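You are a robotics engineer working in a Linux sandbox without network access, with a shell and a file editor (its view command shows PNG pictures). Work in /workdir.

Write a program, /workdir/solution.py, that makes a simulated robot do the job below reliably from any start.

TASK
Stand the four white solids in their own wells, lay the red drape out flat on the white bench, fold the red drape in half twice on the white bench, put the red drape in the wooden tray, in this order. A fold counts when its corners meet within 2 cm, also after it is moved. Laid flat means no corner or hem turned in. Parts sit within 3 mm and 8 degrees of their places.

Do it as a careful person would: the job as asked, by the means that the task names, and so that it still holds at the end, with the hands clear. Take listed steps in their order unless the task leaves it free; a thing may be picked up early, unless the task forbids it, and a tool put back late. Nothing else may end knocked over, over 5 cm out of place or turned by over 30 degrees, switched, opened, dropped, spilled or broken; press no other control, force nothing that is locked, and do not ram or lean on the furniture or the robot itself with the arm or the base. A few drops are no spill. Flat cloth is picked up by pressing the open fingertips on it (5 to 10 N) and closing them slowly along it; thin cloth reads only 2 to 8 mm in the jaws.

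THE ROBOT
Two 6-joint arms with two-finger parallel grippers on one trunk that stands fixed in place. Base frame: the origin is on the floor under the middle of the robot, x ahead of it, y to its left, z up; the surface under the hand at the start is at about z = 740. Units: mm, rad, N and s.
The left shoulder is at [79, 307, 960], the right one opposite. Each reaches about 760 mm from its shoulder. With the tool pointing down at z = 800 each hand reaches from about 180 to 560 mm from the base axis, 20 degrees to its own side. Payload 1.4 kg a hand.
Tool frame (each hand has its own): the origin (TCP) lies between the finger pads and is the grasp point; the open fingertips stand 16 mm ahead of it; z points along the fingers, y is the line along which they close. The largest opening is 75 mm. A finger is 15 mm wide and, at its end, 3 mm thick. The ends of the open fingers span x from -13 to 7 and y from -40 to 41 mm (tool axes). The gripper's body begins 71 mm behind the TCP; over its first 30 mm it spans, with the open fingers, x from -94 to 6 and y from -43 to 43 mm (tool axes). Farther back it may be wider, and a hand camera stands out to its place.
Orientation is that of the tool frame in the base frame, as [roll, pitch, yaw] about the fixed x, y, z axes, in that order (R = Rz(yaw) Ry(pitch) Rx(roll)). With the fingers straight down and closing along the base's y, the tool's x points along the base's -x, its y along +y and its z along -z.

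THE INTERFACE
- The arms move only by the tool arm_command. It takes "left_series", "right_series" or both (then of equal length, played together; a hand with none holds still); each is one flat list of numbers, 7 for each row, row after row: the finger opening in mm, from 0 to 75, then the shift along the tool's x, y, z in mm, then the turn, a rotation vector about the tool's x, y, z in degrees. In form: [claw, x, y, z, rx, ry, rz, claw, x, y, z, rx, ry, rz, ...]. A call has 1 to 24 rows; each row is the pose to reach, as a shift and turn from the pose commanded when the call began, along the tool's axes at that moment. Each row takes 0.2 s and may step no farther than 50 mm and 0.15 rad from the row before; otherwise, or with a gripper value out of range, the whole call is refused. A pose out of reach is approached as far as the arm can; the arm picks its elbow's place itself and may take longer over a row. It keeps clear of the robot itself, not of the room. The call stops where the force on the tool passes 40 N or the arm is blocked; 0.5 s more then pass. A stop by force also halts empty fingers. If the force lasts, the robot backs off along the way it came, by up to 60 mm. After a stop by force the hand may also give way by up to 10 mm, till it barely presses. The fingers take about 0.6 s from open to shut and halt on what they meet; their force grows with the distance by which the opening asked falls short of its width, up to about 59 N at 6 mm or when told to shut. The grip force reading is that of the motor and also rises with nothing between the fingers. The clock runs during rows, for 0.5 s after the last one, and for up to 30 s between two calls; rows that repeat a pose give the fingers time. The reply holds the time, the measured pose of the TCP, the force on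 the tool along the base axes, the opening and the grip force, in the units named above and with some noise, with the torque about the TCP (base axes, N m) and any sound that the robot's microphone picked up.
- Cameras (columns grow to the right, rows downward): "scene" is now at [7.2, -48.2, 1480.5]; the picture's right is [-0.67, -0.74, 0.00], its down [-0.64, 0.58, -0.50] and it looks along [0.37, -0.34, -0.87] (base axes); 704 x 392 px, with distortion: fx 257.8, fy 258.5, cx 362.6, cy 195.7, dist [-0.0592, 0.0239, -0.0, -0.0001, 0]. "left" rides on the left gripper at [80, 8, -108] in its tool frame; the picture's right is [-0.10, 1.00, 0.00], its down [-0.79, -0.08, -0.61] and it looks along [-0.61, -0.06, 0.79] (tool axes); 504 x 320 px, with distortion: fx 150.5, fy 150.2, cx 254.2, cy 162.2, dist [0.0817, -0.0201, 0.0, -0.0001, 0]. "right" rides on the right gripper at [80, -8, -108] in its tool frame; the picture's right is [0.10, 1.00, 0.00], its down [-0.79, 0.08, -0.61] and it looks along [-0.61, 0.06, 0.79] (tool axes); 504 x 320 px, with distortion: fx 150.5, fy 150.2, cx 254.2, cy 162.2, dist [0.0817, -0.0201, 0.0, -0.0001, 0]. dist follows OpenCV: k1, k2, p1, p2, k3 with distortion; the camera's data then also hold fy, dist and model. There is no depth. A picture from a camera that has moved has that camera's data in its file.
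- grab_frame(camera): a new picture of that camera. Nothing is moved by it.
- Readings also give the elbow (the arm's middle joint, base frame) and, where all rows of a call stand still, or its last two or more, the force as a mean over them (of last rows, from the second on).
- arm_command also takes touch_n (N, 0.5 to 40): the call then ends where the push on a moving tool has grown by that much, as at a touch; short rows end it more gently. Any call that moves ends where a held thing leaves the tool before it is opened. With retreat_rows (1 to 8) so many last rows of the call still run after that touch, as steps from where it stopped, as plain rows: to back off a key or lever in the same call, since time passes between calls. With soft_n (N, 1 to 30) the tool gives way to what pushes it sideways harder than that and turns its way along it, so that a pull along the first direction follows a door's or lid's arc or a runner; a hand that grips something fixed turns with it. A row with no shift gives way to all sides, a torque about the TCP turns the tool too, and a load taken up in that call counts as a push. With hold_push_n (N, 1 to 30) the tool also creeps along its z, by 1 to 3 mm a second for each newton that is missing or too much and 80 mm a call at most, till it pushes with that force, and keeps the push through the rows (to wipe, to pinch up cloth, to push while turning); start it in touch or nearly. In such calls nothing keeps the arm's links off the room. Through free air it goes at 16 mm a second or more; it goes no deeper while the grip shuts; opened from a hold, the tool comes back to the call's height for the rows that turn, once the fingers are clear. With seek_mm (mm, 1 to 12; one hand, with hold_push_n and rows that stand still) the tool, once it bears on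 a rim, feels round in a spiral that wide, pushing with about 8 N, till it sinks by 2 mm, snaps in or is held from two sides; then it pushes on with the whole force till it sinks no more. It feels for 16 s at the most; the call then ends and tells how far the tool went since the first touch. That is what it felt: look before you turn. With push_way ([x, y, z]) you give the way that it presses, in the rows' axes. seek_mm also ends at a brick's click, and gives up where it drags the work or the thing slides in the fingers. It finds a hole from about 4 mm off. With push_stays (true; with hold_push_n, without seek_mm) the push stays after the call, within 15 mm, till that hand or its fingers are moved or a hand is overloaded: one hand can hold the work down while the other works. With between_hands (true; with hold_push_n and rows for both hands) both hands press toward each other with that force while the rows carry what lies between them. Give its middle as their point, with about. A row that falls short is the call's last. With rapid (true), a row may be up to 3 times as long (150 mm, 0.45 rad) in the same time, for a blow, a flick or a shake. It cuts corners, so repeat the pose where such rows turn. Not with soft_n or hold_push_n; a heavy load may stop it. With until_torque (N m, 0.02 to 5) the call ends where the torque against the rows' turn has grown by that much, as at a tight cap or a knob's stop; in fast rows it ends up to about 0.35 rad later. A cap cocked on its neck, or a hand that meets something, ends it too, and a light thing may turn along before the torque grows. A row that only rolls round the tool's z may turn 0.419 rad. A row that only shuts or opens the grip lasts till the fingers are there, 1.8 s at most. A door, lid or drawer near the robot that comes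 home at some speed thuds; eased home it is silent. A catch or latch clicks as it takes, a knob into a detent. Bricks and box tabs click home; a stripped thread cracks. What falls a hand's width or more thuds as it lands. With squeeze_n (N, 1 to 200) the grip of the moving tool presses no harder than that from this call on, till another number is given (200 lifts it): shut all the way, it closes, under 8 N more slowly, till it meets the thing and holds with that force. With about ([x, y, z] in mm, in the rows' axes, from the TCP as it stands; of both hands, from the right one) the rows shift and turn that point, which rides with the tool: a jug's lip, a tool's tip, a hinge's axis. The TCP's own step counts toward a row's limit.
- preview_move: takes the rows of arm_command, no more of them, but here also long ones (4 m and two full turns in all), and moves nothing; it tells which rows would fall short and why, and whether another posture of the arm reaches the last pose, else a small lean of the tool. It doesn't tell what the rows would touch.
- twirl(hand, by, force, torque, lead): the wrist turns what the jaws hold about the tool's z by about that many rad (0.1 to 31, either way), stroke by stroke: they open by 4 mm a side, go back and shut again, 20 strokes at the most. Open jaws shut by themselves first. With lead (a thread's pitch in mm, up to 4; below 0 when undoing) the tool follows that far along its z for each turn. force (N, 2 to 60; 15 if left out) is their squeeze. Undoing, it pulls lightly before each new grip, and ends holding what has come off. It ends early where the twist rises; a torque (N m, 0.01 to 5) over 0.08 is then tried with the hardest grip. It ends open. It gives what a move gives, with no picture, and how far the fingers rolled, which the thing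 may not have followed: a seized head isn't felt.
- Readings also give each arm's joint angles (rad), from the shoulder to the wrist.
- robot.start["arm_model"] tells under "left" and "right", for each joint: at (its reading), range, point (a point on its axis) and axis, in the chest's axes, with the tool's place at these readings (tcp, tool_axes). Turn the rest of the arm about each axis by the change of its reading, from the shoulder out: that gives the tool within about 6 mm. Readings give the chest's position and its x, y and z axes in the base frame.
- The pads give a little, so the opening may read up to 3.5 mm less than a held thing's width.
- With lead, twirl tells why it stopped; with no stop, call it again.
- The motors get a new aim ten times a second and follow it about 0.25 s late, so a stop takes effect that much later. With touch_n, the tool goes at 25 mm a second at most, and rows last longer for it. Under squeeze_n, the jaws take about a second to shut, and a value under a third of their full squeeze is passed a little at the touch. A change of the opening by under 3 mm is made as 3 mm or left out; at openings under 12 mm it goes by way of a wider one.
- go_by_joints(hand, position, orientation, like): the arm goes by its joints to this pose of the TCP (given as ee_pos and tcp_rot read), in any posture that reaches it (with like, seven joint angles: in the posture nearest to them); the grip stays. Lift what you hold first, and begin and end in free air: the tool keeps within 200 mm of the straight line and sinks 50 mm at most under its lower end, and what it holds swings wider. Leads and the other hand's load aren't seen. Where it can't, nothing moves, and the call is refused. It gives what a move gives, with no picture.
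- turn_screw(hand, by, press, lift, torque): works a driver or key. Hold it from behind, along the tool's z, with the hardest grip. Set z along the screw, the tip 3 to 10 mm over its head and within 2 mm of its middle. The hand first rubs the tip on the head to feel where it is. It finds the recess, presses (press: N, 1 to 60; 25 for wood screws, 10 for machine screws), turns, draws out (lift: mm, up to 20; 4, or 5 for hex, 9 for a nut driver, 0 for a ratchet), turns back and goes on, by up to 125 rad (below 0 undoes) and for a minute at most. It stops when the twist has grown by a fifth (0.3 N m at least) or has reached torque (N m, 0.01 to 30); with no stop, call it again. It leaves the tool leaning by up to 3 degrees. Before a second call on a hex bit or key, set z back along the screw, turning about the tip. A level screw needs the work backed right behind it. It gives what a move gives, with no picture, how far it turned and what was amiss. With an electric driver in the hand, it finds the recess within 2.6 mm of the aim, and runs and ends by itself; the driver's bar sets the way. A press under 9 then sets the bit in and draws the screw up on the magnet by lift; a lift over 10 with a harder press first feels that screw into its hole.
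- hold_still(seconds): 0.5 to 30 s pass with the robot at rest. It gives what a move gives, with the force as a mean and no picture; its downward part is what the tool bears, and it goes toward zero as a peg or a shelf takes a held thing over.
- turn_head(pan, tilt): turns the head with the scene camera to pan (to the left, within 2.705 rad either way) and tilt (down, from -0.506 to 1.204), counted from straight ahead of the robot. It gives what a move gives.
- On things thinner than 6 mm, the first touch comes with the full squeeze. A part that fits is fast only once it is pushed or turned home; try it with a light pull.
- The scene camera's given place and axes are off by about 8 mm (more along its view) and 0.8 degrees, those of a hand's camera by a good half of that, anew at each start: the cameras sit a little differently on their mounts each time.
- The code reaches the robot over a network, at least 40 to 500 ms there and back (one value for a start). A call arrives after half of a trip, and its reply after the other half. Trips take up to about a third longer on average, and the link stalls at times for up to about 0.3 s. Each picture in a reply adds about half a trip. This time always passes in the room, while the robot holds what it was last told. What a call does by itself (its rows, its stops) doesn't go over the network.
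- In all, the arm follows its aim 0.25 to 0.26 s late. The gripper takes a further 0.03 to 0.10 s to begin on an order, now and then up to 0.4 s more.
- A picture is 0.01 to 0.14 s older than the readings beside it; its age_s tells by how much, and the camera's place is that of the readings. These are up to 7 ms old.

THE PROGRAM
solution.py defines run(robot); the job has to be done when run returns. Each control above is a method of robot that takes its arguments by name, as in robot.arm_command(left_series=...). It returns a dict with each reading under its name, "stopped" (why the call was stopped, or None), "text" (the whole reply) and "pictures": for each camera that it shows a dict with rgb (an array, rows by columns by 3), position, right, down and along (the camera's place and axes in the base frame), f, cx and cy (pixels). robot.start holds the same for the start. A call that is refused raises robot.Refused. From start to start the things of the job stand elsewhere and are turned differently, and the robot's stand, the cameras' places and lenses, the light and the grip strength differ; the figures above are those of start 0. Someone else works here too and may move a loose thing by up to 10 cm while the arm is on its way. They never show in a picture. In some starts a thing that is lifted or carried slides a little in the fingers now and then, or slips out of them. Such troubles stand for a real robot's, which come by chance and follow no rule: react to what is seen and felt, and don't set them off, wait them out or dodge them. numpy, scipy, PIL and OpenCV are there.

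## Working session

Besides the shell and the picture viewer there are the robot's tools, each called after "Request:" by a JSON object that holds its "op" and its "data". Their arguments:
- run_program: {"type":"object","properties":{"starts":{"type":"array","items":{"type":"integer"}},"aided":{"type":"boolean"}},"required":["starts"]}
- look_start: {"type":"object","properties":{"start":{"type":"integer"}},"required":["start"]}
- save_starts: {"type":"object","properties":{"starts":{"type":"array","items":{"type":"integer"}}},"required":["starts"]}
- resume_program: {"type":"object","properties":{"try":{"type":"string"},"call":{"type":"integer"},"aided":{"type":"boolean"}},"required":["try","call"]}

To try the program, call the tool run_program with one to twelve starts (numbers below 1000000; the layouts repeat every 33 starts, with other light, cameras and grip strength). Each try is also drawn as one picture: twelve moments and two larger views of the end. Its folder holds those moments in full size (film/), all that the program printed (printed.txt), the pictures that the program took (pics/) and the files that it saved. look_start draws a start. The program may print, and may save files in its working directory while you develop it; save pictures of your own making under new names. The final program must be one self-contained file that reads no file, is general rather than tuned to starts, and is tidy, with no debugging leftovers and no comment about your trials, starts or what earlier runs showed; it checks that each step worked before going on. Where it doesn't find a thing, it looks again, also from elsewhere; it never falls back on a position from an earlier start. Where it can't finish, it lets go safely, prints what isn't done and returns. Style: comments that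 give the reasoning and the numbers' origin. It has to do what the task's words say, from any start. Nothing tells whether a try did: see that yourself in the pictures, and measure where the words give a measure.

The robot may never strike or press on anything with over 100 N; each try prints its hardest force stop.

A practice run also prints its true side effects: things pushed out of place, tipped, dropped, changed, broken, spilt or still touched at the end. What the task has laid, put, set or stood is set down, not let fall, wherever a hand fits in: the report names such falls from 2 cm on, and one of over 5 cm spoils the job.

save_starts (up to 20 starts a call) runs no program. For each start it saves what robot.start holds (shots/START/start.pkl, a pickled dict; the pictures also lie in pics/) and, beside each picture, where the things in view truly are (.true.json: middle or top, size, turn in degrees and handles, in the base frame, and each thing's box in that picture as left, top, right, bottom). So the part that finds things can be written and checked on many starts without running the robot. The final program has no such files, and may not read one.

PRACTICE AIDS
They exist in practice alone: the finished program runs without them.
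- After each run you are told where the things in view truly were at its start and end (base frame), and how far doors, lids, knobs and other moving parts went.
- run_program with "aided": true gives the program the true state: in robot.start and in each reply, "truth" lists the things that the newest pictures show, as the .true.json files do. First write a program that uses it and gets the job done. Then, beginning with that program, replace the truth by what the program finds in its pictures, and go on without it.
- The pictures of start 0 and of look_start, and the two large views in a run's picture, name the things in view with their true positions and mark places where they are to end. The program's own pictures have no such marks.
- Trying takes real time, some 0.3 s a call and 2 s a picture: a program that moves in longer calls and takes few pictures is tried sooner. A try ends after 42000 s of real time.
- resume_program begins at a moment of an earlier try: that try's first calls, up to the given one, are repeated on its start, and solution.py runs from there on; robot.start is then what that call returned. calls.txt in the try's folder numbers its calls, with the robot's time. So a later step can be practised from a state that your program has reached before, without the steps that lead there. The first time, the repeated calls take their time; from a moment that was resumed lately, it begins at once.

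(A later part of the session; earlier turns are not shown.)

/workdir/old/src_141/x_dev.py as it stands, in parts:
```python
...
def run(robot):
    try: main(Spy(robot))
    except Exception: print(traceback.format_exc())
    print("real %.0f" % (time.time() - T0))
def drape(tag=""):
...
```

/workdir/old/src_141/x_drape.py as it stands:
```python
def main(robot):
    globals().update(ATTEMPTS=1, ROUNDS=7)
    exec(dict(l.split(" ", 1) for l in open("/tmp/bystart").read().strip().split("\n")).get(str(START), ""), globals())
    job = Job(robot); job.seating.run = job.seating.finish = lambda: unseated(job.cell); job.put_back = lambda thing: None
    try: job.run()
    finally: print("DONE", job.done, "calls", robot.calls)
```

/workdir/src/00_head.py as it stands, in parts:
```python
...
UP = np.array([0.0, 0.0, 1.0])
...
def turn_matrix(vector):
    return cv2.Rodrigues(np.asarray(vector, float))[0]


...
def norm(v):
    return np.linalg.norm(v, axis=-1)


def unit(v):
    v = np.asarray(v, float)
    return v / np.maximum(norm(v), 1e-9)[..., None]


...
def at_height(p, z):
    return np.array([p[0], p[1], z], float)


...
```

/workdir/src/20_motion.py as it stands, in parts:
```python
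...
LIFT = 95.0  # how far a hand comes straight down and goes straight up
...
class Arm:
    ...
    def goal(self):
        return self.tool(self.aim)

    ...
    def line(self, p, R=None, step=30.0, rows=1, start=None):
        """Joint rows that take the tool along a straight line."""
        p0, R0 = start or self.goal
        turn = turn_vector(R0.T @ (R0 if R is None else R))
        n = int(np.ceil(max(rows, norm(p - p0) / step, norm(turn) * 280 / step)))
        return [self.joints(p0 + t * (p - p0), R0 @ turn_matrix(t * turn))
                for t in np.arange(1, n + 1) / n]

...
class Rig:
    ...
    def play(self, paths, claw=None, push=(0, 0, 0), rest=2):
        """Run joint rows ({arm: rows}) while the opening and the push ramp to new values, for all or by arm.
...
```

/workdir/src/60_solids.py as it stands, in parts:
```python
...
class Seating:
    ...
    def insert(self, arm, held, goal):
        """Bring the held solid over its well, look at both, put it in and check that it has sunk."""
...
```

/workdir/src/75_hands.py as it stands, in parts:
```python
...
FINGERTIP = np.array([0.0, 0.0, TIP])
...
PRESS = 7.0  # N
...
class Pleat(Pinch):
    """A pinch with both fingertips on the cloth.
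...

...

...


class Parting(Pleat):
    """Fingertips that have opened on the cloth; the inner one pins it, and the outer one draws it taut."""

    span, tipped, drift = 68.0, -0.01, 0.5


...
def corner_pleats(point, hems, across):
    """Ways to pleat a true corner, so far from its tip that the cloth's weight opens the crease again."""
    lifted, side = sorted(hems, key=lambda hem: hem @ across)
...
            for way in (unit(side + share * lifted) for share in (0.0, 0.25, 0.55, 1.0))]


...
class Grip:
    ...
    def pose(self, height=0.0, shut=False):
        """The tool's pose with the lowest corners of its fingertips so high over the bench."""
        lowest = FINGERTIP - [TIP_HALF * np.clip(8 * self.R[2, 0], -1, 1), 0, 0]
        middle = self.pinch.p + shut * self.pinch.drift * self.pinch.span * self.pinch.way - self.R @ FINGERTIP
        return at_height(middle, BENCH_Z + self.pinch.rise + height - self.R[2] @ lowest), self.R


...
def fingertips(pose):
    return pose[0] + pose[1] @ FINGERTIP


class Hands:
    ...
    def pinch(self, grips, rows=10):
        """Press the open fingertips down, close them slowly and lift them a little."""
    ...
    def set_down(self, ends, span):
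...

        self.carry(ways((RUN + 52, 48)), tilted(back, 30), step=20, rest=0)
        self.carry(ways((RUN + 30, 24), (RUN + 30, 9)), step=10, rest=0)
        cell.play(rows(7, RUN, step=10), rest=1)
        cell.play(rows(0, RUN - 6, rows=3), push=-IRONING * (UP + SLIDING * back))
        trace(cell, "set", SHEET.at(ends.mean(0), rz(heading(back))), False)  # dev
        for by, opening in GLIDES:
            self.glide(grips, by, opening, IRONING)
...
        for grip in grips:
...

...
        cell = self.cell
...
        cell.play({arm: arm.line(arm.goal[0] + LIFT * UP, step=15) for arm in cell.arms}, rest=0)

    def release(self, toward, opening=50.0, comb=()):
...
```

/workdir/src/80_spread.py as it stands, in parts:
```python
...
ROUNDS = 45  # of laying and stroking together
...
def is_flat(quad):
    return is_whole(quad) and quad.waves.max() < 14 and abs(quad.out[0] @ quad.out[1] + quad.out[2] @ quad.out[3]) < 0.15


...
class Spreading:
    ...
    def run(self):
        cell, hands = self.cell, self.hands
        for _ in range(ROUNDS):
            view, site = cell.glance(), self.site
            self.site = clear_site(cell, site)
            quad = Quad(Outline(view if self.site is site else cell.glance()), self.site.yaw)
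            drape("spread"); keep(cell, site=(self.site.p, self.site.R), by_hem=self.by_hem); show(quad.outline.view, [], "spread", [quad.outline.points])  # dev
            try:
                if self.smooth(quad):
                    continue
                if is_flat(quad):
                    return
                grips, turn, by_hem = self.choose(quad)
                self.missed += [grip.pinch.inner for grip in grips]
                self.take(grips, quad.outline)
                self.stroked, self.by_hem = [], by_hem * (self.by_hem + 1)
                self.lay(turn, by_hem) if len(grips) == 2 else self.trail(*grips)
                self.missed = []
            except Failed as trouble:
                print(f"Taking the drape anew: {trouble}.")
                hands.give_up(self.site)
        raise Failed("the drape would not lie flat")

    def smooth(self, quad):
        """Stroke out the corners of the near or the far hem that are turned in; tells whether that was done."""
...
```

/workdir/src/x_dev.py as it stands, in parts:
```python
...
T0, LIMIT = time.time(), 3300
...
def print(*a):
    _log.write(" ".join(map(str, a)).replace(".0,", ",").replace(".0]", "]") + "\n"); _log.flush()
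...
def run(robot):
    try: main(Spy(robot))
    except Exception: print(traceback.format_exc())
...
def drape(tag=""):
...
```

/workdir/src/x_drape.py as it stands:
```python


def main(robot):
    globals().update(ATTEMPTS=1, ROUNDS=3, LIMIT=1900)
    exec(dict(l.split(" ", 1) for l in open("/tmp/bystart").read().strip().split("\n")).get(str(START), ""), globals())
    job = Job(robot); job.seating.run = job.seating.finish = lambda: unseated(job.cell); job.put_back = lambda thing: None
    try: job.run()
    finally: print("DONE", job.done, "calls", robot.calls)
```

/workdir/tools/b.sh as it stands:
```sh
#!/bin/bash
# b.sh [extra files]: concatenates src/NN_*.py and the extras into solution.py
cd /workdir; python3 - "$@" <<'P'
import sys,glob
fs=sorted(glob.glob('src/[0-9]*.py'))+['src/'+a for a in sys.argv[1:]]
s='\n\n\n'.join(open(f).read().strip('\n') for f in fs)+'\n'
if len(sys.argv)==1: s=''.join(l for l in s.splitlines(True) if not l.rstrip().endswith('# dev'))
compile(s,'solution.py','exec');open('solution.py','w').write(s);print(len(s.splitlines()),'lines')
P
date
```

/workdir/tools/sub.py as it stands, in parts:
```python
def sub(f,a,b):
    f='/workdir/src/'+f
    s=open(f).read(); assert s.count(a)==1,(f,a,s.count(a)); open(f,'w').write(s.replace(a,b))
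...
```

```bash
cd /workdir && cat src/20_motion.py src/65_room.py
```

```text
# -------------------------------------------------------------------- motion

# The joints are springs (N m per rad) with dry friction: each comes to rest
# short of its aim by DEAD_BAND, half the width of its hysteresis loop.
STIFFNESS = np.array([80.0, 80.0, 80.0, 10.0, 10.0, 10.0])
DEAD_BAND = np.radians([0.3, 1.45, 1.0, 0.8, 0.65, 0.55])
# Behind the motor, each link trails by the play of its gear.
GEAR_PLAY = np.radians([0.14, 0.08, 0.04, 0.04, 0.07, 0.08])
JITTER = np.radians(0.15)  # the scatter of where a joint comes to rest
ROW_MM, ROW_RAD, CALL_ROWS = 48.0, 0.145, 24  # just inside arm_command's limits
ARMS_APART = 25.0  # each arm may trail its command by some 10 mm
DETOURS = sorted(itertools.product(range(0, 121, 20), range(-60, 121, 20)), key=lambda d: np.hypot(*d))
LIFT = 95.0  # how far a hand comes straight down and goes straight up
CLEAR_Z = BENCH_Z + 115  # a hand above this passes over everything on the bench


def spread_over(knots, count, way=None):
    """So many even steps through knots that lie so far along a way; the first knot is left out."""
    way = np.arange(len(knots)) if way is None else way
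    return np.array([np.interp(np.linspace(0, way[-1], count + 1)[1:], way, k) for k in np.transpose(knots)]).T


class Arm:
    """One arm: what it was told, what it reads, and how its readings err."""

    def __init__(self, hand, reading):
        self.hand, self.shoulder = hand, SHOULDER[hand]
        self.ahead = inverse(hand, self.shoulder + [300, 0, -100], tool_turn(0))
        self.set_error(np.zeros(12))
        self.wall = level(0), 1000.0  # the way to the wall behind the bench and its distance, once they are known
        self.update(reading)
        self.told, self.claw = self.read, OPEN  # the pose that the next rows count from
        self.forget_aim()

    def forget_aim(self):
        self.drag = np.zeros(6)  # the way that each joint last moved, -1 to 1
        self.aim = self.q        # the true joint angles that are aimed at
        self.push = np.zeros(3)  # the force that the tool is asked to exert
        self.trim = np.zeros(6)  # what settling has added to the command

    def set_error(self, error):
        """Six joint offsets, then a shift and a turn of the whole arm.

        The shift is counted at a tool ahead of the shoulder, where it is least.
        """
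        self.error, self.offset, self.turn = error, error[:6], turn_matrix(error[9:])
        read, true = (forward(self.hand, self.ahead + d)[0] for d in (0, self.offset))
        self.shift = read + error[6:9] - self.turn @ true

    def tool(self, q):
        """The true pose of the tool at true joint angles."""
        p, R = forward(self.hand, q)
        return self.turn @ p + self.shift, self.turn @ R

    def joints(self, p, R):
        return inverse(self.hand, (p - self.shift) @ self.turn, self.turn.T @ R)

    def update(self, reading):
        turn = Rotation.from_euler("xyz", reading[self.hand + "_tcp_rot"]).as_matrix()
        self.read = (np.array(reading[self.hand + "_ee_pos"], float), turn)
        self.width = float(reading[self.hand + "_width"])
        self.force = np.array(reading[self.hand + "_contact_force"], float)

    @property
    def q(self):
        return inverse(self.hand, *self.read) + self.offset - GEAR_PLAY * self.drag

    @property
    def pose(self):
        return self.tool(self.q)

    @property
    def goal(self):
        return self.tool(self.aim)

    def leeways(self, p, R):
        """About the radians left to the joint stops, to singular elbow, wrist and shoulder, to robot, wall and bench."""
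        q = self.joints(p, R)
        short = norm(self.tool(q)[0] - p) if q[2] <= ELBOW_STRAIGHT else 0.0
        centres, radii = p + OPEN_HAND[:, :3] @ R.T, OPEN_HAND[:, 3]
        # Within 0.35 rad of a straight elbow, its friction alone reads as 40 N and stops the arm.
        return np.append(np.minimum(q - self.offset - Q_LOW, Q_HIGH + self.offset - q),
                         [0.5 * (q[2] - ELBOW_STRAIGHT - 0.35) - short / 100, 1.25 - abs(q[4] - np.pi / 2),
                          (norm((p - R @ HAND - self.shoulder)[:2]) - 45) / 300,
                          (body_gap(self.hand, q - self.offset) - 10) / 150,
                          (self.wall[1] - centres @ self.wall[0] - radii).min() / 200,
                          (centres[:, 2] - radii - BENCH_Z)[BEHIND_FINGERS].min() / 70])

    def leeway(self, p, R):
        return self.leeways(p, R).min()

    def line(self, p, R=None, step=30.0, rows=1, start=None):
        """Joint rows that take the tool along a straight line."""
        p0, R0 = start or self.goal
        turn = turn_vector(R0.T @ (R0 if R is None else R))
        n = int(np.ceil(max(rows, norm(p - p0) / step, norm(turn) * 280 / step)))
        return [self.joints(p0 + t * (p - p0), R0 @ turn_matrix(t * turn))
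                for t in np.arange(1, n + 1) / n]

    def swing(self, p, R, floor=CLEAR_Z, step=40.0):
        """Joint rows to a pose: by the joints, but over floor and round the robot itself."""
        def cleared(q):
            place, turn = self.tool(q)
            lowest = (place[2] + OPEN_HAND[:, :3] @ turn[2] - OPEN_HAND[:, 3]).min()
            place = place + max(0.0, floor - lowest) * UP
            out = level(heading(place - self.shoulder))
            for rise, away in DETOURS:
                if self.leeway(place + rise * UP + away * out, turn) > enough:
                    return self.joints(place + rise * UP + away * out, turn)
            return q

        enough = min(0.08, self.leeway(p, R), self.leeway(*self.goal)) - 0.01
        end = self.joints(p, R)
        knots = np.array([self.aim, *map(cleared, np.linspace(self.aim, end, 25)), end])
        poses = [self.tool(q) for q in knots]
        way = np.cumsum([0] + [max(norm(b[0] - a[0]), 300 * norm(turn_vector(a[1].T @ b[1])), 1e-3)
                               for a, b in zip(poses, poses[1:])])
        self.trim = np.zeros(6)
        return spread_over(knots, int(np.ceil(way[-1] / step)), way)

    def order(self, q, push):
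        """The pose to command so that the joints come to q and the tool exerts push."""
        self.drag = np.clip(self.drag + (q - self.aim) / 0.002, -1, 1)
        self.aim, self.push = q, push
        points, _, p, _ = chain(self.hand, q)
        band = DEAD_BAND.copy()
        # The shoulder's friction grows with its load, so with the wrist's reach.
        band[1] *= 0.55 + 0.45 * norm((points[3] - points[1])[:2]) / 380
        spring = jacobian(self.hand, q)[:3].T @ push / 1000 / STIFFNESS
        told = q - self.offset + self.drag * (band + GEAR_PLAY) + spring + self.trim
        told[2] = max(told[2], ELBOW_STRAIGHT + 0.1)
        return forward(self.hand, np.clip(told, Q_LOW + 0.04, Q_HIGH - 0.04))

    def make_up(self):
        """Add to the command what each joint still lacks, where that is more than its jitter."""
        lack = self.aim - self.q
        matters = abs(lack) > JITTER + GEAR_PLAY
        # A joint that has gone too far must cross its dead band again, and then tends to jump.
        back = matters & (lack * self.drag < 0)
        self.trim += matters * lack - back * np.sign(lack) * 2 * JITTER
        self.drag = np.where(matters, np.sign(lack), self.drag)


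def in_short_rows(tracks):
    """The same tracks, with rows put in wherever a step is longer than arm_command takes."""
    rows = {arm: [arm.told] for arm in tracks}
    for poses in zip(*tracks.values()):
        steps = [(p - old[-1][0], turn_vector(old[-1][1].T @ R), claw)
                 for (p, R, claw), old in zip(poses, rows.values())]
        parts = int(max(max(norm(shift) / ROW_MM, norm(turn) / ROW_RAD) for shift, turn, _ in steps)) + 1
        for (shift, turn, claw), old in zip(steps, rows.values()):
            p, R = old[-1][:2]
            old += [(p + t * shift, R @ turn_matrix(t * turn), claw) for t in np.arange(1, parts + 1) / parts]
    return {arm: old[1:] for arm, old in rows.items()}


class Rig:
    """The robot with its two arms."""

    def __init__(self, robot):
        self.robot = robot
        self.left, self.right = self.arms = [Arm(hand, robot.start) for hand in SIDE]
        self.reply = robot.start

    def note(self, reply):
        self.reply = reply
        for arm in self.arms:
            arm.update(reply)

    def wait(self, seconds):
        self.note(self.robot.hold_still(seconds=seconds))

    def play(self, paths, claw=None, push=(0, 0, 0), rest=2):
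        """Run joint rows ({arm: rows}) while the opening and the push ramp to new values, for all or by arm.

        The wrists need two rows of rest to catch up.
        """
        n = max(len(path) for path in paths.values())
        tracks = {arm: [] for arm in paths}
        for arm, path in paths.items():
            claw0, push0 = arm.claw, arm.push
            claw1, push1 = (value[arm] if isinstance(value, dict) else value for value in (claw, push))
            claw1 = claw0 if claw1 is None else claw1
            for t, q in zip(np.arange(1, n + 1) / n, spread_over([arm.aim, *path], n)):
                pose = arm.order(q, push0 + t * (np.asarray(push1) - push0))
                opening = claw0 + t * (claw1 - claw0)
                # To narrow openings the fingers go by way of a wider one, which would ruck the cloth up.
                tracks[arm].append((*pose, opening * (opening > 13)))
            tracks[arm] += tracks[arm][-1:] * rest
        self.follow(tracks)

    def follow(self, tracks):
        """Command poses ({arm: [(place, turn, opening)]}), call after call.

        A joint that sticks in its dead band can stop a call as blocked, and a change in a pinched
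        fold as a lost load. These are worth going on after, as is a joint that grazes its end.
        """
        stops = 0
        while any(tracks.values()):
            tracks = in_short_rows(tracks)
            done = min(CALL_ROWS, *map(len, tracks.values()))
            series = {}
            for arm, track in tracks.items():
                p0, R0 = arm.told
                series[arm.hand + "_series"] = [
                    float(x) for p, R, claw in track[:done]
                    for x in (np.clip(claw, 0, OPEN), *(R0.T @ (p - p0)), *np.degrees(turn_vector(R0.T @ R)))]
            self.note(self.robot.arm_command(**series))
            short = re.search(".*out of reach.*", self.reply["text"])
            trouble = self.reply["stopped"] or (short and short[0])
            if trouble:
                print("  !", trouble[:150], [a.width for a in tracks])  # dev
                row = re.search(r"row (\d+)", trouble)
                done, stops = min(done, int(row[1])) if row else done, stops + 1 + ("outside" in trouble)
            for arm, track in tracks.items():
                arm.told, arm.claw = track[done - 1][:2], track[done - 1][2]
                if trouble:
                    self.resync(arm)
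            if trouble and (stops > 3 or not re.search("blocked|left the|at its end|this posture", trouble)):
                for arm in tracks:
                    arm.forget_aim()
                raise Stopped(trouble)
            tracks = {arm: track[done - bool(trouble and not short):] for arm, track in tracks.items()}

    def resync(self, arm):
        """Make the commanded pose known again by commanding the present one in the base frame."""
        p, R = arm.told = arm.read
        try:
            self.note(self.robot.go_by_joints(
                hand=arm.hand, position=p.tolist(),
                orientation=Rotation.from_matrix(R).as_euler("xyz").tolist(),
                like=list(self.reply[arm.hand + "_joint angles"])))
        except self.robot.Refused as refusal:
            print("The commanded pose is taken from the reading:", refusal)

    def move(self, arm, p, R=None, step=30.0, **options):
        self.play({arm: arm.line(p, R, step)}, **options)

    def stay(self, arms, rows, **options):
        """Rows in which only the opening or the push changes."""
        self.play({arm: [arm.aim] * rows for arm in arms}, **options)

    def settle(self, arms, within=2.5, tries=3):
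        """Correct the command till the tools read within so many mm of their goals."""
        for _ in range(tries):
            off = [arm for arm in arms if norm(arm.pose[0] - arm.goal[0]) > within]
            if not off:
                return
            for arm in off:
                arm.make_up()
            self.stay(off, 2, rest=0)

    def travel(self, arm, p, R, floor=CLEAR_Z, **options):
        self.travel_all({arm: (p, R)}, floor, **options)

    def travel_all(self, poses, floor=CLEAR_Z, **options):
        """Swing arms to poses ({arm: pose}), bowing outward or one after the other if that keeps them apart."""
        def gaps(rows):
            return np.array([arms_gap(*(dict(zip(rows, row)).get(arm, arm.aim) for arm in self.arms))
                             for row in zip(*rows.values())])

        paths = {arm: [arm.aim, *arm.swing(*pose, floor)] for arm, pose in poses.items()}
        n, choices = max(map(len, paths.values())) - 1, []
        bow = np.outer(np.minimum(1, 2 * np.sin(np.linspace(0, np.pi, n + 1)[1:])), [-1, 0, 0, 0, 0, 0])
        enough = min(ARMS_APART, *gaps({arm: (path[0], path[-1]) for arm, path in paths.items()})) - 2
        for aside, late in itertools.product((0.0, 0.15, 0.3, 0.5, 0.7), (None, *paths)[:2 * len(paths) - 1]):
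            rows = {arm: spread_over(path, n) + aside * bow for arm, path in paths.items()}
            if aside and min(arm.leeway(*arm.tool(q)) for arm in rows for q in rows[arm]) < 0:
                continue
            if late:
                rows = {arm: np.pad(rows[arm], [(n, 0) if arm is late else (0, n), (0, 0)], "edge") for arm in rows}
            choices.append((gaps(rows).min(), rows))
            if choices[-1][0] > enough:
                break
        self.play(max(choices, key=first)[1], **options)

    def let_go(self, arms, claw):
        """Ease the push, open and rise from where the hands truly are."""
        poses = {arm: arm.pose for arm in arms}
        for arm in arms:
            arm.trim = np.zeros(6)
        self.play({arm: arm.line(*pose) for arm, pose in poses.items()}, rest=1)
        self.stay(arms, 3, claw=claw, rest=1)
        self.play({arm: arm.line(p + np.clip(CLEAR_Z + 45 - p[2], 0, LIFT) * UP, step=12)
                   for arm, (p, _) in poses.items()})

    def back_off(self, arms):
        """After a stop: take the hands a little up and toward their shoulders, as far as they go."""
        for arm in arms:
            arm.forget_aim()
            try:
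                back = at_height(arm.shoulder - arm.goal[0], 0)
                self.move(arm, arm.goal[0] + (norm(back) - 300) / 5 * unit(back) + 40 * UP, step=20)
            except Stopped as trouble:
                print(f"The {arm.hand} hand is held up: {trouble}")

    def park(self, arms, tries=4):
        """Swing arms, folded short, to their own sides, out of the scene camera's way."""
        poses = {}
        for arm in arms:
            yaw = -SIDE[arm.hand] * np.radians(118)
            place = arm.shoulder + 210 * level(yaw) + 20 * UP
            if norm(arm.goal[0] - place) > 30:
                poses[arm] = place, tool_turn(yaw)
        try:
            if poses:
                self.travel_all(poses)
        except Stopped:
            if tries == 1:
                raise
            self.back_off(poses)
            self.park(arms, tries - 1)
# ---------------------------------------------------------------- making room

DRAPE = 395.0  # the side of the square drape
SHEET = Prism("drape", 4, DRAPE, 0.1)
LAY_REACH = 740.0    # from a shoulder to a corner over which the hand can still hold the drape up
NEAREST_X = 214.0    # nearer than this, the robot's beam keeps an upright hand from the hem
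ROOM = 30.0          # wanted round the flat drape, which lands within 20 mm of its aim
FINGER_ROOM = 45.0   # wanted beside an edge that is to be pinched


def pinched(margin, ample):
    """A cost that is zero for an ample margin, 1 for none and infinite for less."""
    return np.inf if margin < 0 else max(0.0, 1 - margin / ample) ** 2


def site_cost(cell, site):
    """How bad a place is for the flat drape; its x axis is the way in which the drape is drawn out."""
    corners = site.place(site.corners[:4])
    reaches = norm((corners - np.repeat([cell.left.shoulder, cell.right.shoulder], 2, 0))[:, :2])
    cost = 2 * pinched(LAY_REACH - reaches.max(), 110) + pinched(corners[:, 0].min() - NEAREST_X, 25)
    if cost == np.inf:
        return cost
    beside_holder = room_round(site, [cell.holder]) - ROOM / 2
    # The tray is easy to shift; the filled holder is left alone if at all possible.
    return (cost + pinched(cell.edge_gap(corners).min() - 8, ROOM) + pinched(cell.wall_gap(corners, 0) - 40, ROOM)
            + pinched(room_round(site, [cell.board]) - 8, ROOM) + 1.5 * site.yaw ** 2
            + min(pinched(beside_holder, 40), 1.5 + abs(beside_holder) / 25)
            + max(0.0, FINGER_ROOM - room_round(site, [cell.tray])) / 300)


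def can_slide(cell, thing, goal):
    """Whether the holder or the tray gets straight to a pose without meeting anything, and stands firm there."""
    others, corners, turn = cell.neighbours(thing), goal.place(goal.corners), wrap(goal.yaw - thing.yaw)
    least = min(8.0, room_round(thing, others) - 1)
    return cell.edge_gap(corners).min() > -thing.across / 9 and cell.wall_gap(corners, 0) > 20 and all(
        room_round(thing.at(thing.p + t * (goal.p - thing.p), rz(t * turn) @ thing.R), others) > least
        for t in (1, 0.75, 0.5, 0.25))


def free_places(cell, thing, within):
    """The poses on the bench to which the holder or the tray can slide, the nearest first."""
    steps = np.arange(-15, 16) * within / 15
    turns = (0.0, wrap(cell.bench.yaw - thing.yaw, np.pi / 2))[:1 + (thing is cell.tray)]
    for x, y, turn in sorted(itertools.product(steps, steps, turns), key=lambda m: np.hypot(*m[:2]) + 150 * abs(m[2])):
        goal = thing.at(thing.p + [x, y, 0], rz(turn) @ thing.R)
        if can_slide(cell, thing, goal):
            yield goal


def nearest_place(cell, thing, within, suits):
    """The nearest free place that suits and to which a hand can bring the thing, or None."""
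    if suits(thing):
        return thing
    tried = []
    for goal in free_places(cell, thing, within):
        if all(norm(goal.p - p) > within / 8 for p in tried) and suits(goal):
            if cell.shift_plan(thing, goal)[0] > 0:
                return goal
            tried.append(goal.p)
            if len(tried) == 6:
                break
    return None


def plan_site(cell):
    """Where to lay the drape out, and where the holder and the tray must stand for that."""
    sites = [SHEET.at([x, y, BENCH_Z], rz(np.radians(yaw)))
             for x, y, yaw in itertools.product(range(390, 521, 10), range(-450, 451, 10), range(-30, 31, 5))]
    tried = []
    for cost, site in sorted(((site_cost(cell, site), site) for site in sites), key=first):
        if cost == np.inf:
            break
        if all(norm(site.p - p) > 15 for p in tried):
            tried.append(site.p)
            goals = {thing: nearest_place(cell, thing, within, lambda goal: room_round(goal, [site]) > least(goal))
                     for thing, within, least in ((cell.holder, 180, lambda goal: ROOM / (1 + (goal is cell.holder))),
                                                  (cell.tray, 260, lambda goal: FINGER_ROOM))}
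            if all(goals.values()):
                print("site", site.p[:2], round(np.degrees(site.yaw)), "%.2f" % cost, len(tried), [(goal.p - thing.p)[:2] for thing, goal in goals.items()])  # dev
                return site, goals
    raise Failed("there is no room to lay the drape out")


def clear_site(cell, site):
    """The site if it is still free, else a new one, with the holder and the tray shifted off it."""
    if site and room_round(site, [cell.holder, cell.tray]) > 5:
        return site
    site, goals = plan_site(cell)
    for thing, goal in goals.items():
        cell.shift(thing, goal)
    return site
```

```bash
cd /workdir && cat tools/sub.py | head -30; cat tools/r.sh; cat > /tmp/e.py <<'EOF'
import sys; sys.path.insert(0,'tools')
from sub import *
sub("75_hands.py", '''class Parting(Pleat):''', '''class CornerPleat(Pleat):
    """A short pleat, for a corner that juts out of a heap by little."""

    span, margin = 48.0, 10.0


class Parting(Pleat):''')
sub("75_hands.py", '''    outer = point + Pleat.margin * (lifted + side)
    return [Pleat(outer + Pleat.span * way, way, way @ side - 0.6)''', '''    outer = point + Pleat.margin * lifted + CornerPleat.margin * side
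    return [CornerPleat(outer + CornerPleat.span * way, way, way @ side - 0.6)''')
sub("75_hands.py", '''        cell.play({grip.arm: grip.arm.line(grip.arm.goal[0] + side * 12 * along, step=4)
                   for grip, side in zip(grips, (1, -1))}, push=-4 * UP)
        cell.play({grip.arm: grip.arm.line(grip.arm.goal[0] + LIFT * UP, step=15) for grip in grips}, rest=0)
        self.held = {}
''', '''        self.held, paths = {}, {}
        for grip in grips:
            p, R = grip.arm.goal
            rocked = turn_matrix(0.12 * np.cross(grip.pinch.way, UP)) @ R
            outer = FINGERTIP - [0, grip.facing * Parting.span / 2, 0]
            paths[grip.arm] = grip.arm.line(p + (R - rocked) @ outer, rocked, rows=3)
        cell.play(paths, push=-PRESS * UP, rest=1)
        self.tauten()

    def tauten(self):
        """Pull the pressed fingertips apart, which draws out a hem that has rolled under between them, and rise."""
        cell = self.cell
        along = unit(at_height(fingertips(cell.left.goal) - fingertips(cell.right.goal), 0))
        outward = dict(zip(cell.arms, (along, -along)))
        was = norm(cell.left.pose[0] - cell.right.pose[0])  # dev
        cell.play({arm: arm.line(arm.goal[0] + 12 * out, rows=5) for arm, out in outward.items()},
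                  push={arm: PRESS * (0.6 * out - UP) for arm, out in outward.items()})
        print("   tauten %.0f" % (norm(cell.left.pose[0] - cell.right.pose[0]) - was), *[(arm.pose[0] - arm.goal[0], arm.force) for arm in cell.arms])  # dev
        cell.play({arm: arm.line(arm.goal[0] - 4 * out, rows=2) for arm, out in outward.items()}, push=-3 * UP, rest=0)
        cell.play({arm: arm.line(arm.goal[0] + LIFT * UP, step=15) for arm in cell.arms}, rest=0)
''')
sub("x_dev.py", '''    print("real %.0f" % (time.time() - T0))''', '''    print("real %.0f cpu %.0f" % (time.time() - T0, time.process_time()))''')
sub("x_drape.py", "ROUNDS=7", "ROUNDS=3")
EOF
python3 /tmp/e.py && tools/b.sh x_dev.py x_drape.py; cat /tmp/bystart; cat tools/seq.py
```

```text
def sub(f,a,b):
    f='/workdir/src/'+f
    s=open(f).read(); assert s.count(a)==1,(f,a,s.count(a)); open(f,'w').write(s.replace(a,b))
def between(f,a,b,new):
    p='/workdir/src/'+f; s=open(p).read(); i=s.index(a); j=s.index(b,i) if b else len(s)
    open(p,'w').write(s[:i]+new+s[j:])
#!/bin/bash
# r.sh N... : outcome lines of runs
cd /workdir; for n in "$@"; do for d in runs/${n}_*; do echo "== $d lays $(grep -c '   stretch' $d/log.txt) strokes $(grep -c '   ironed' $d/log.txt) looks $(grep -c '^DRAPE spread' $d/log.txt)"; grep -E "^RESULT|^real|Error|again|anew|Giving|Letting|^  !|^DONE|does not|Putting" $d/log.txt | sed 's/RESULT //; s/\. / /g; s/\.\]/]/g; s/  */ /g; s/; the commanded.*//' | cut -c1-140; done; done; date
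3176 lines
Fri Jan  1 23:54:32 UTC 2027
0 pass
"""seq.py px run starts...: one row of top views per start, labelled with the action that followed"""
import sys,re
exec(open('/workdir/tools/lib.py').read())
px,half=int(sys.argv[1]),270; rows=[]
for s in sys.argv[3:]:
    d='/workdir/runs/%s_start%s'%(sys.argv[2],s); ims=[]; parts=open(d+'/log.txt').read().split('DRAPE spread')[1:]
    for k,f in enumerate(sorted(glob.glob(d+'/dbg_*spread.pkl'),key=lambda f:int(f.split('_')[-2]))):
        v,_,_,T=load_dbg(f); o=np.array(T['red drape']['own_corners'],float) if 'red drape' in T else []
        P=Outline(v).points; c=(P.max(0)+P.min(0))/2
        g=np.linspace(half,-half,px); G=np.dstack([*np.meshgrid(g,g,indexing='ij'),np.zeros((px,px))])+c
        im=np.uint8(np.clip(sample(v.colour,v.project(G))[...,::-1],0,1.15)**.8*225).copy()
        at=lambda p: tuple(int(x) for x in ((c[:2]-p[:2])[[1,0]]/half+1)*px/2)
        for i,p in enumerate(o): cv2.circle(im,at(p),2,[(0,255,0),(255,0,0),(0,255,255),(255,255,0)][i],-1)
        t=parts[k].split('RESULT flat')[0] if k<len(parts) else ''
        for m in re.finditer(r'agreement \S+ (\w+) \[\s*(\S+)\s+(\S+?)\s*\] \[\s*(\S+)',t):
            p=np.array([float(m[2]),float(m[3])]); w=level(np.radians(float(m[4])+90))[:2]; cv2.circle(im,at(p),4,(0,0,0),1); cv2.line(im,at(p-20*w),at(p+20*w),(0,0,0),1)
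        act='iron' if 'ironed' in t else 'HEM' if 'T set' in t else 'out' if 'stretch' in t else '-'
        cv2.putText(im,'%s/%s %s %s'%(s,f.split('_')[-2],act,' '.join(re.findall(r'widths (\[.*?\])',t)).replace(' ','')),(2,11),0,.38,(0,90,0)); ims.append(im)
    rows.append(ims)
n=min(8,max(map(len,rows))); rows=[r[i:i+n] for r in rows for i in range(0,len(r),n)]
cv2.imwrite('/workdir/v/a.png',np.vstack([np.hstack(r+[np.zeros((px,px,3),np.uint8)]*(n-len(r))) for r in rows]))
```

```bash
cd /workdir && cat > /tmp/e.py <<'EOF'
import sys; sys.path.insert(0,'tools')
from sub import *
sub("80_spread.py", '''            try:
                if self.smooth(quad):''', '''            if _ == ROUNDS - 1 and not is_flat(quad): break  # dev
            try:
                if _ < ROUNDS - 1 and self.smooth(quad): continue  # dev
                if False and self.smooth(quad):''')
EOF
python3 /tmp/e.py && tools/b.sh x_dev.py x_drape.py
```

```text
3178 lines
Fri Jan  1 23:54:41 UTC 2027
```

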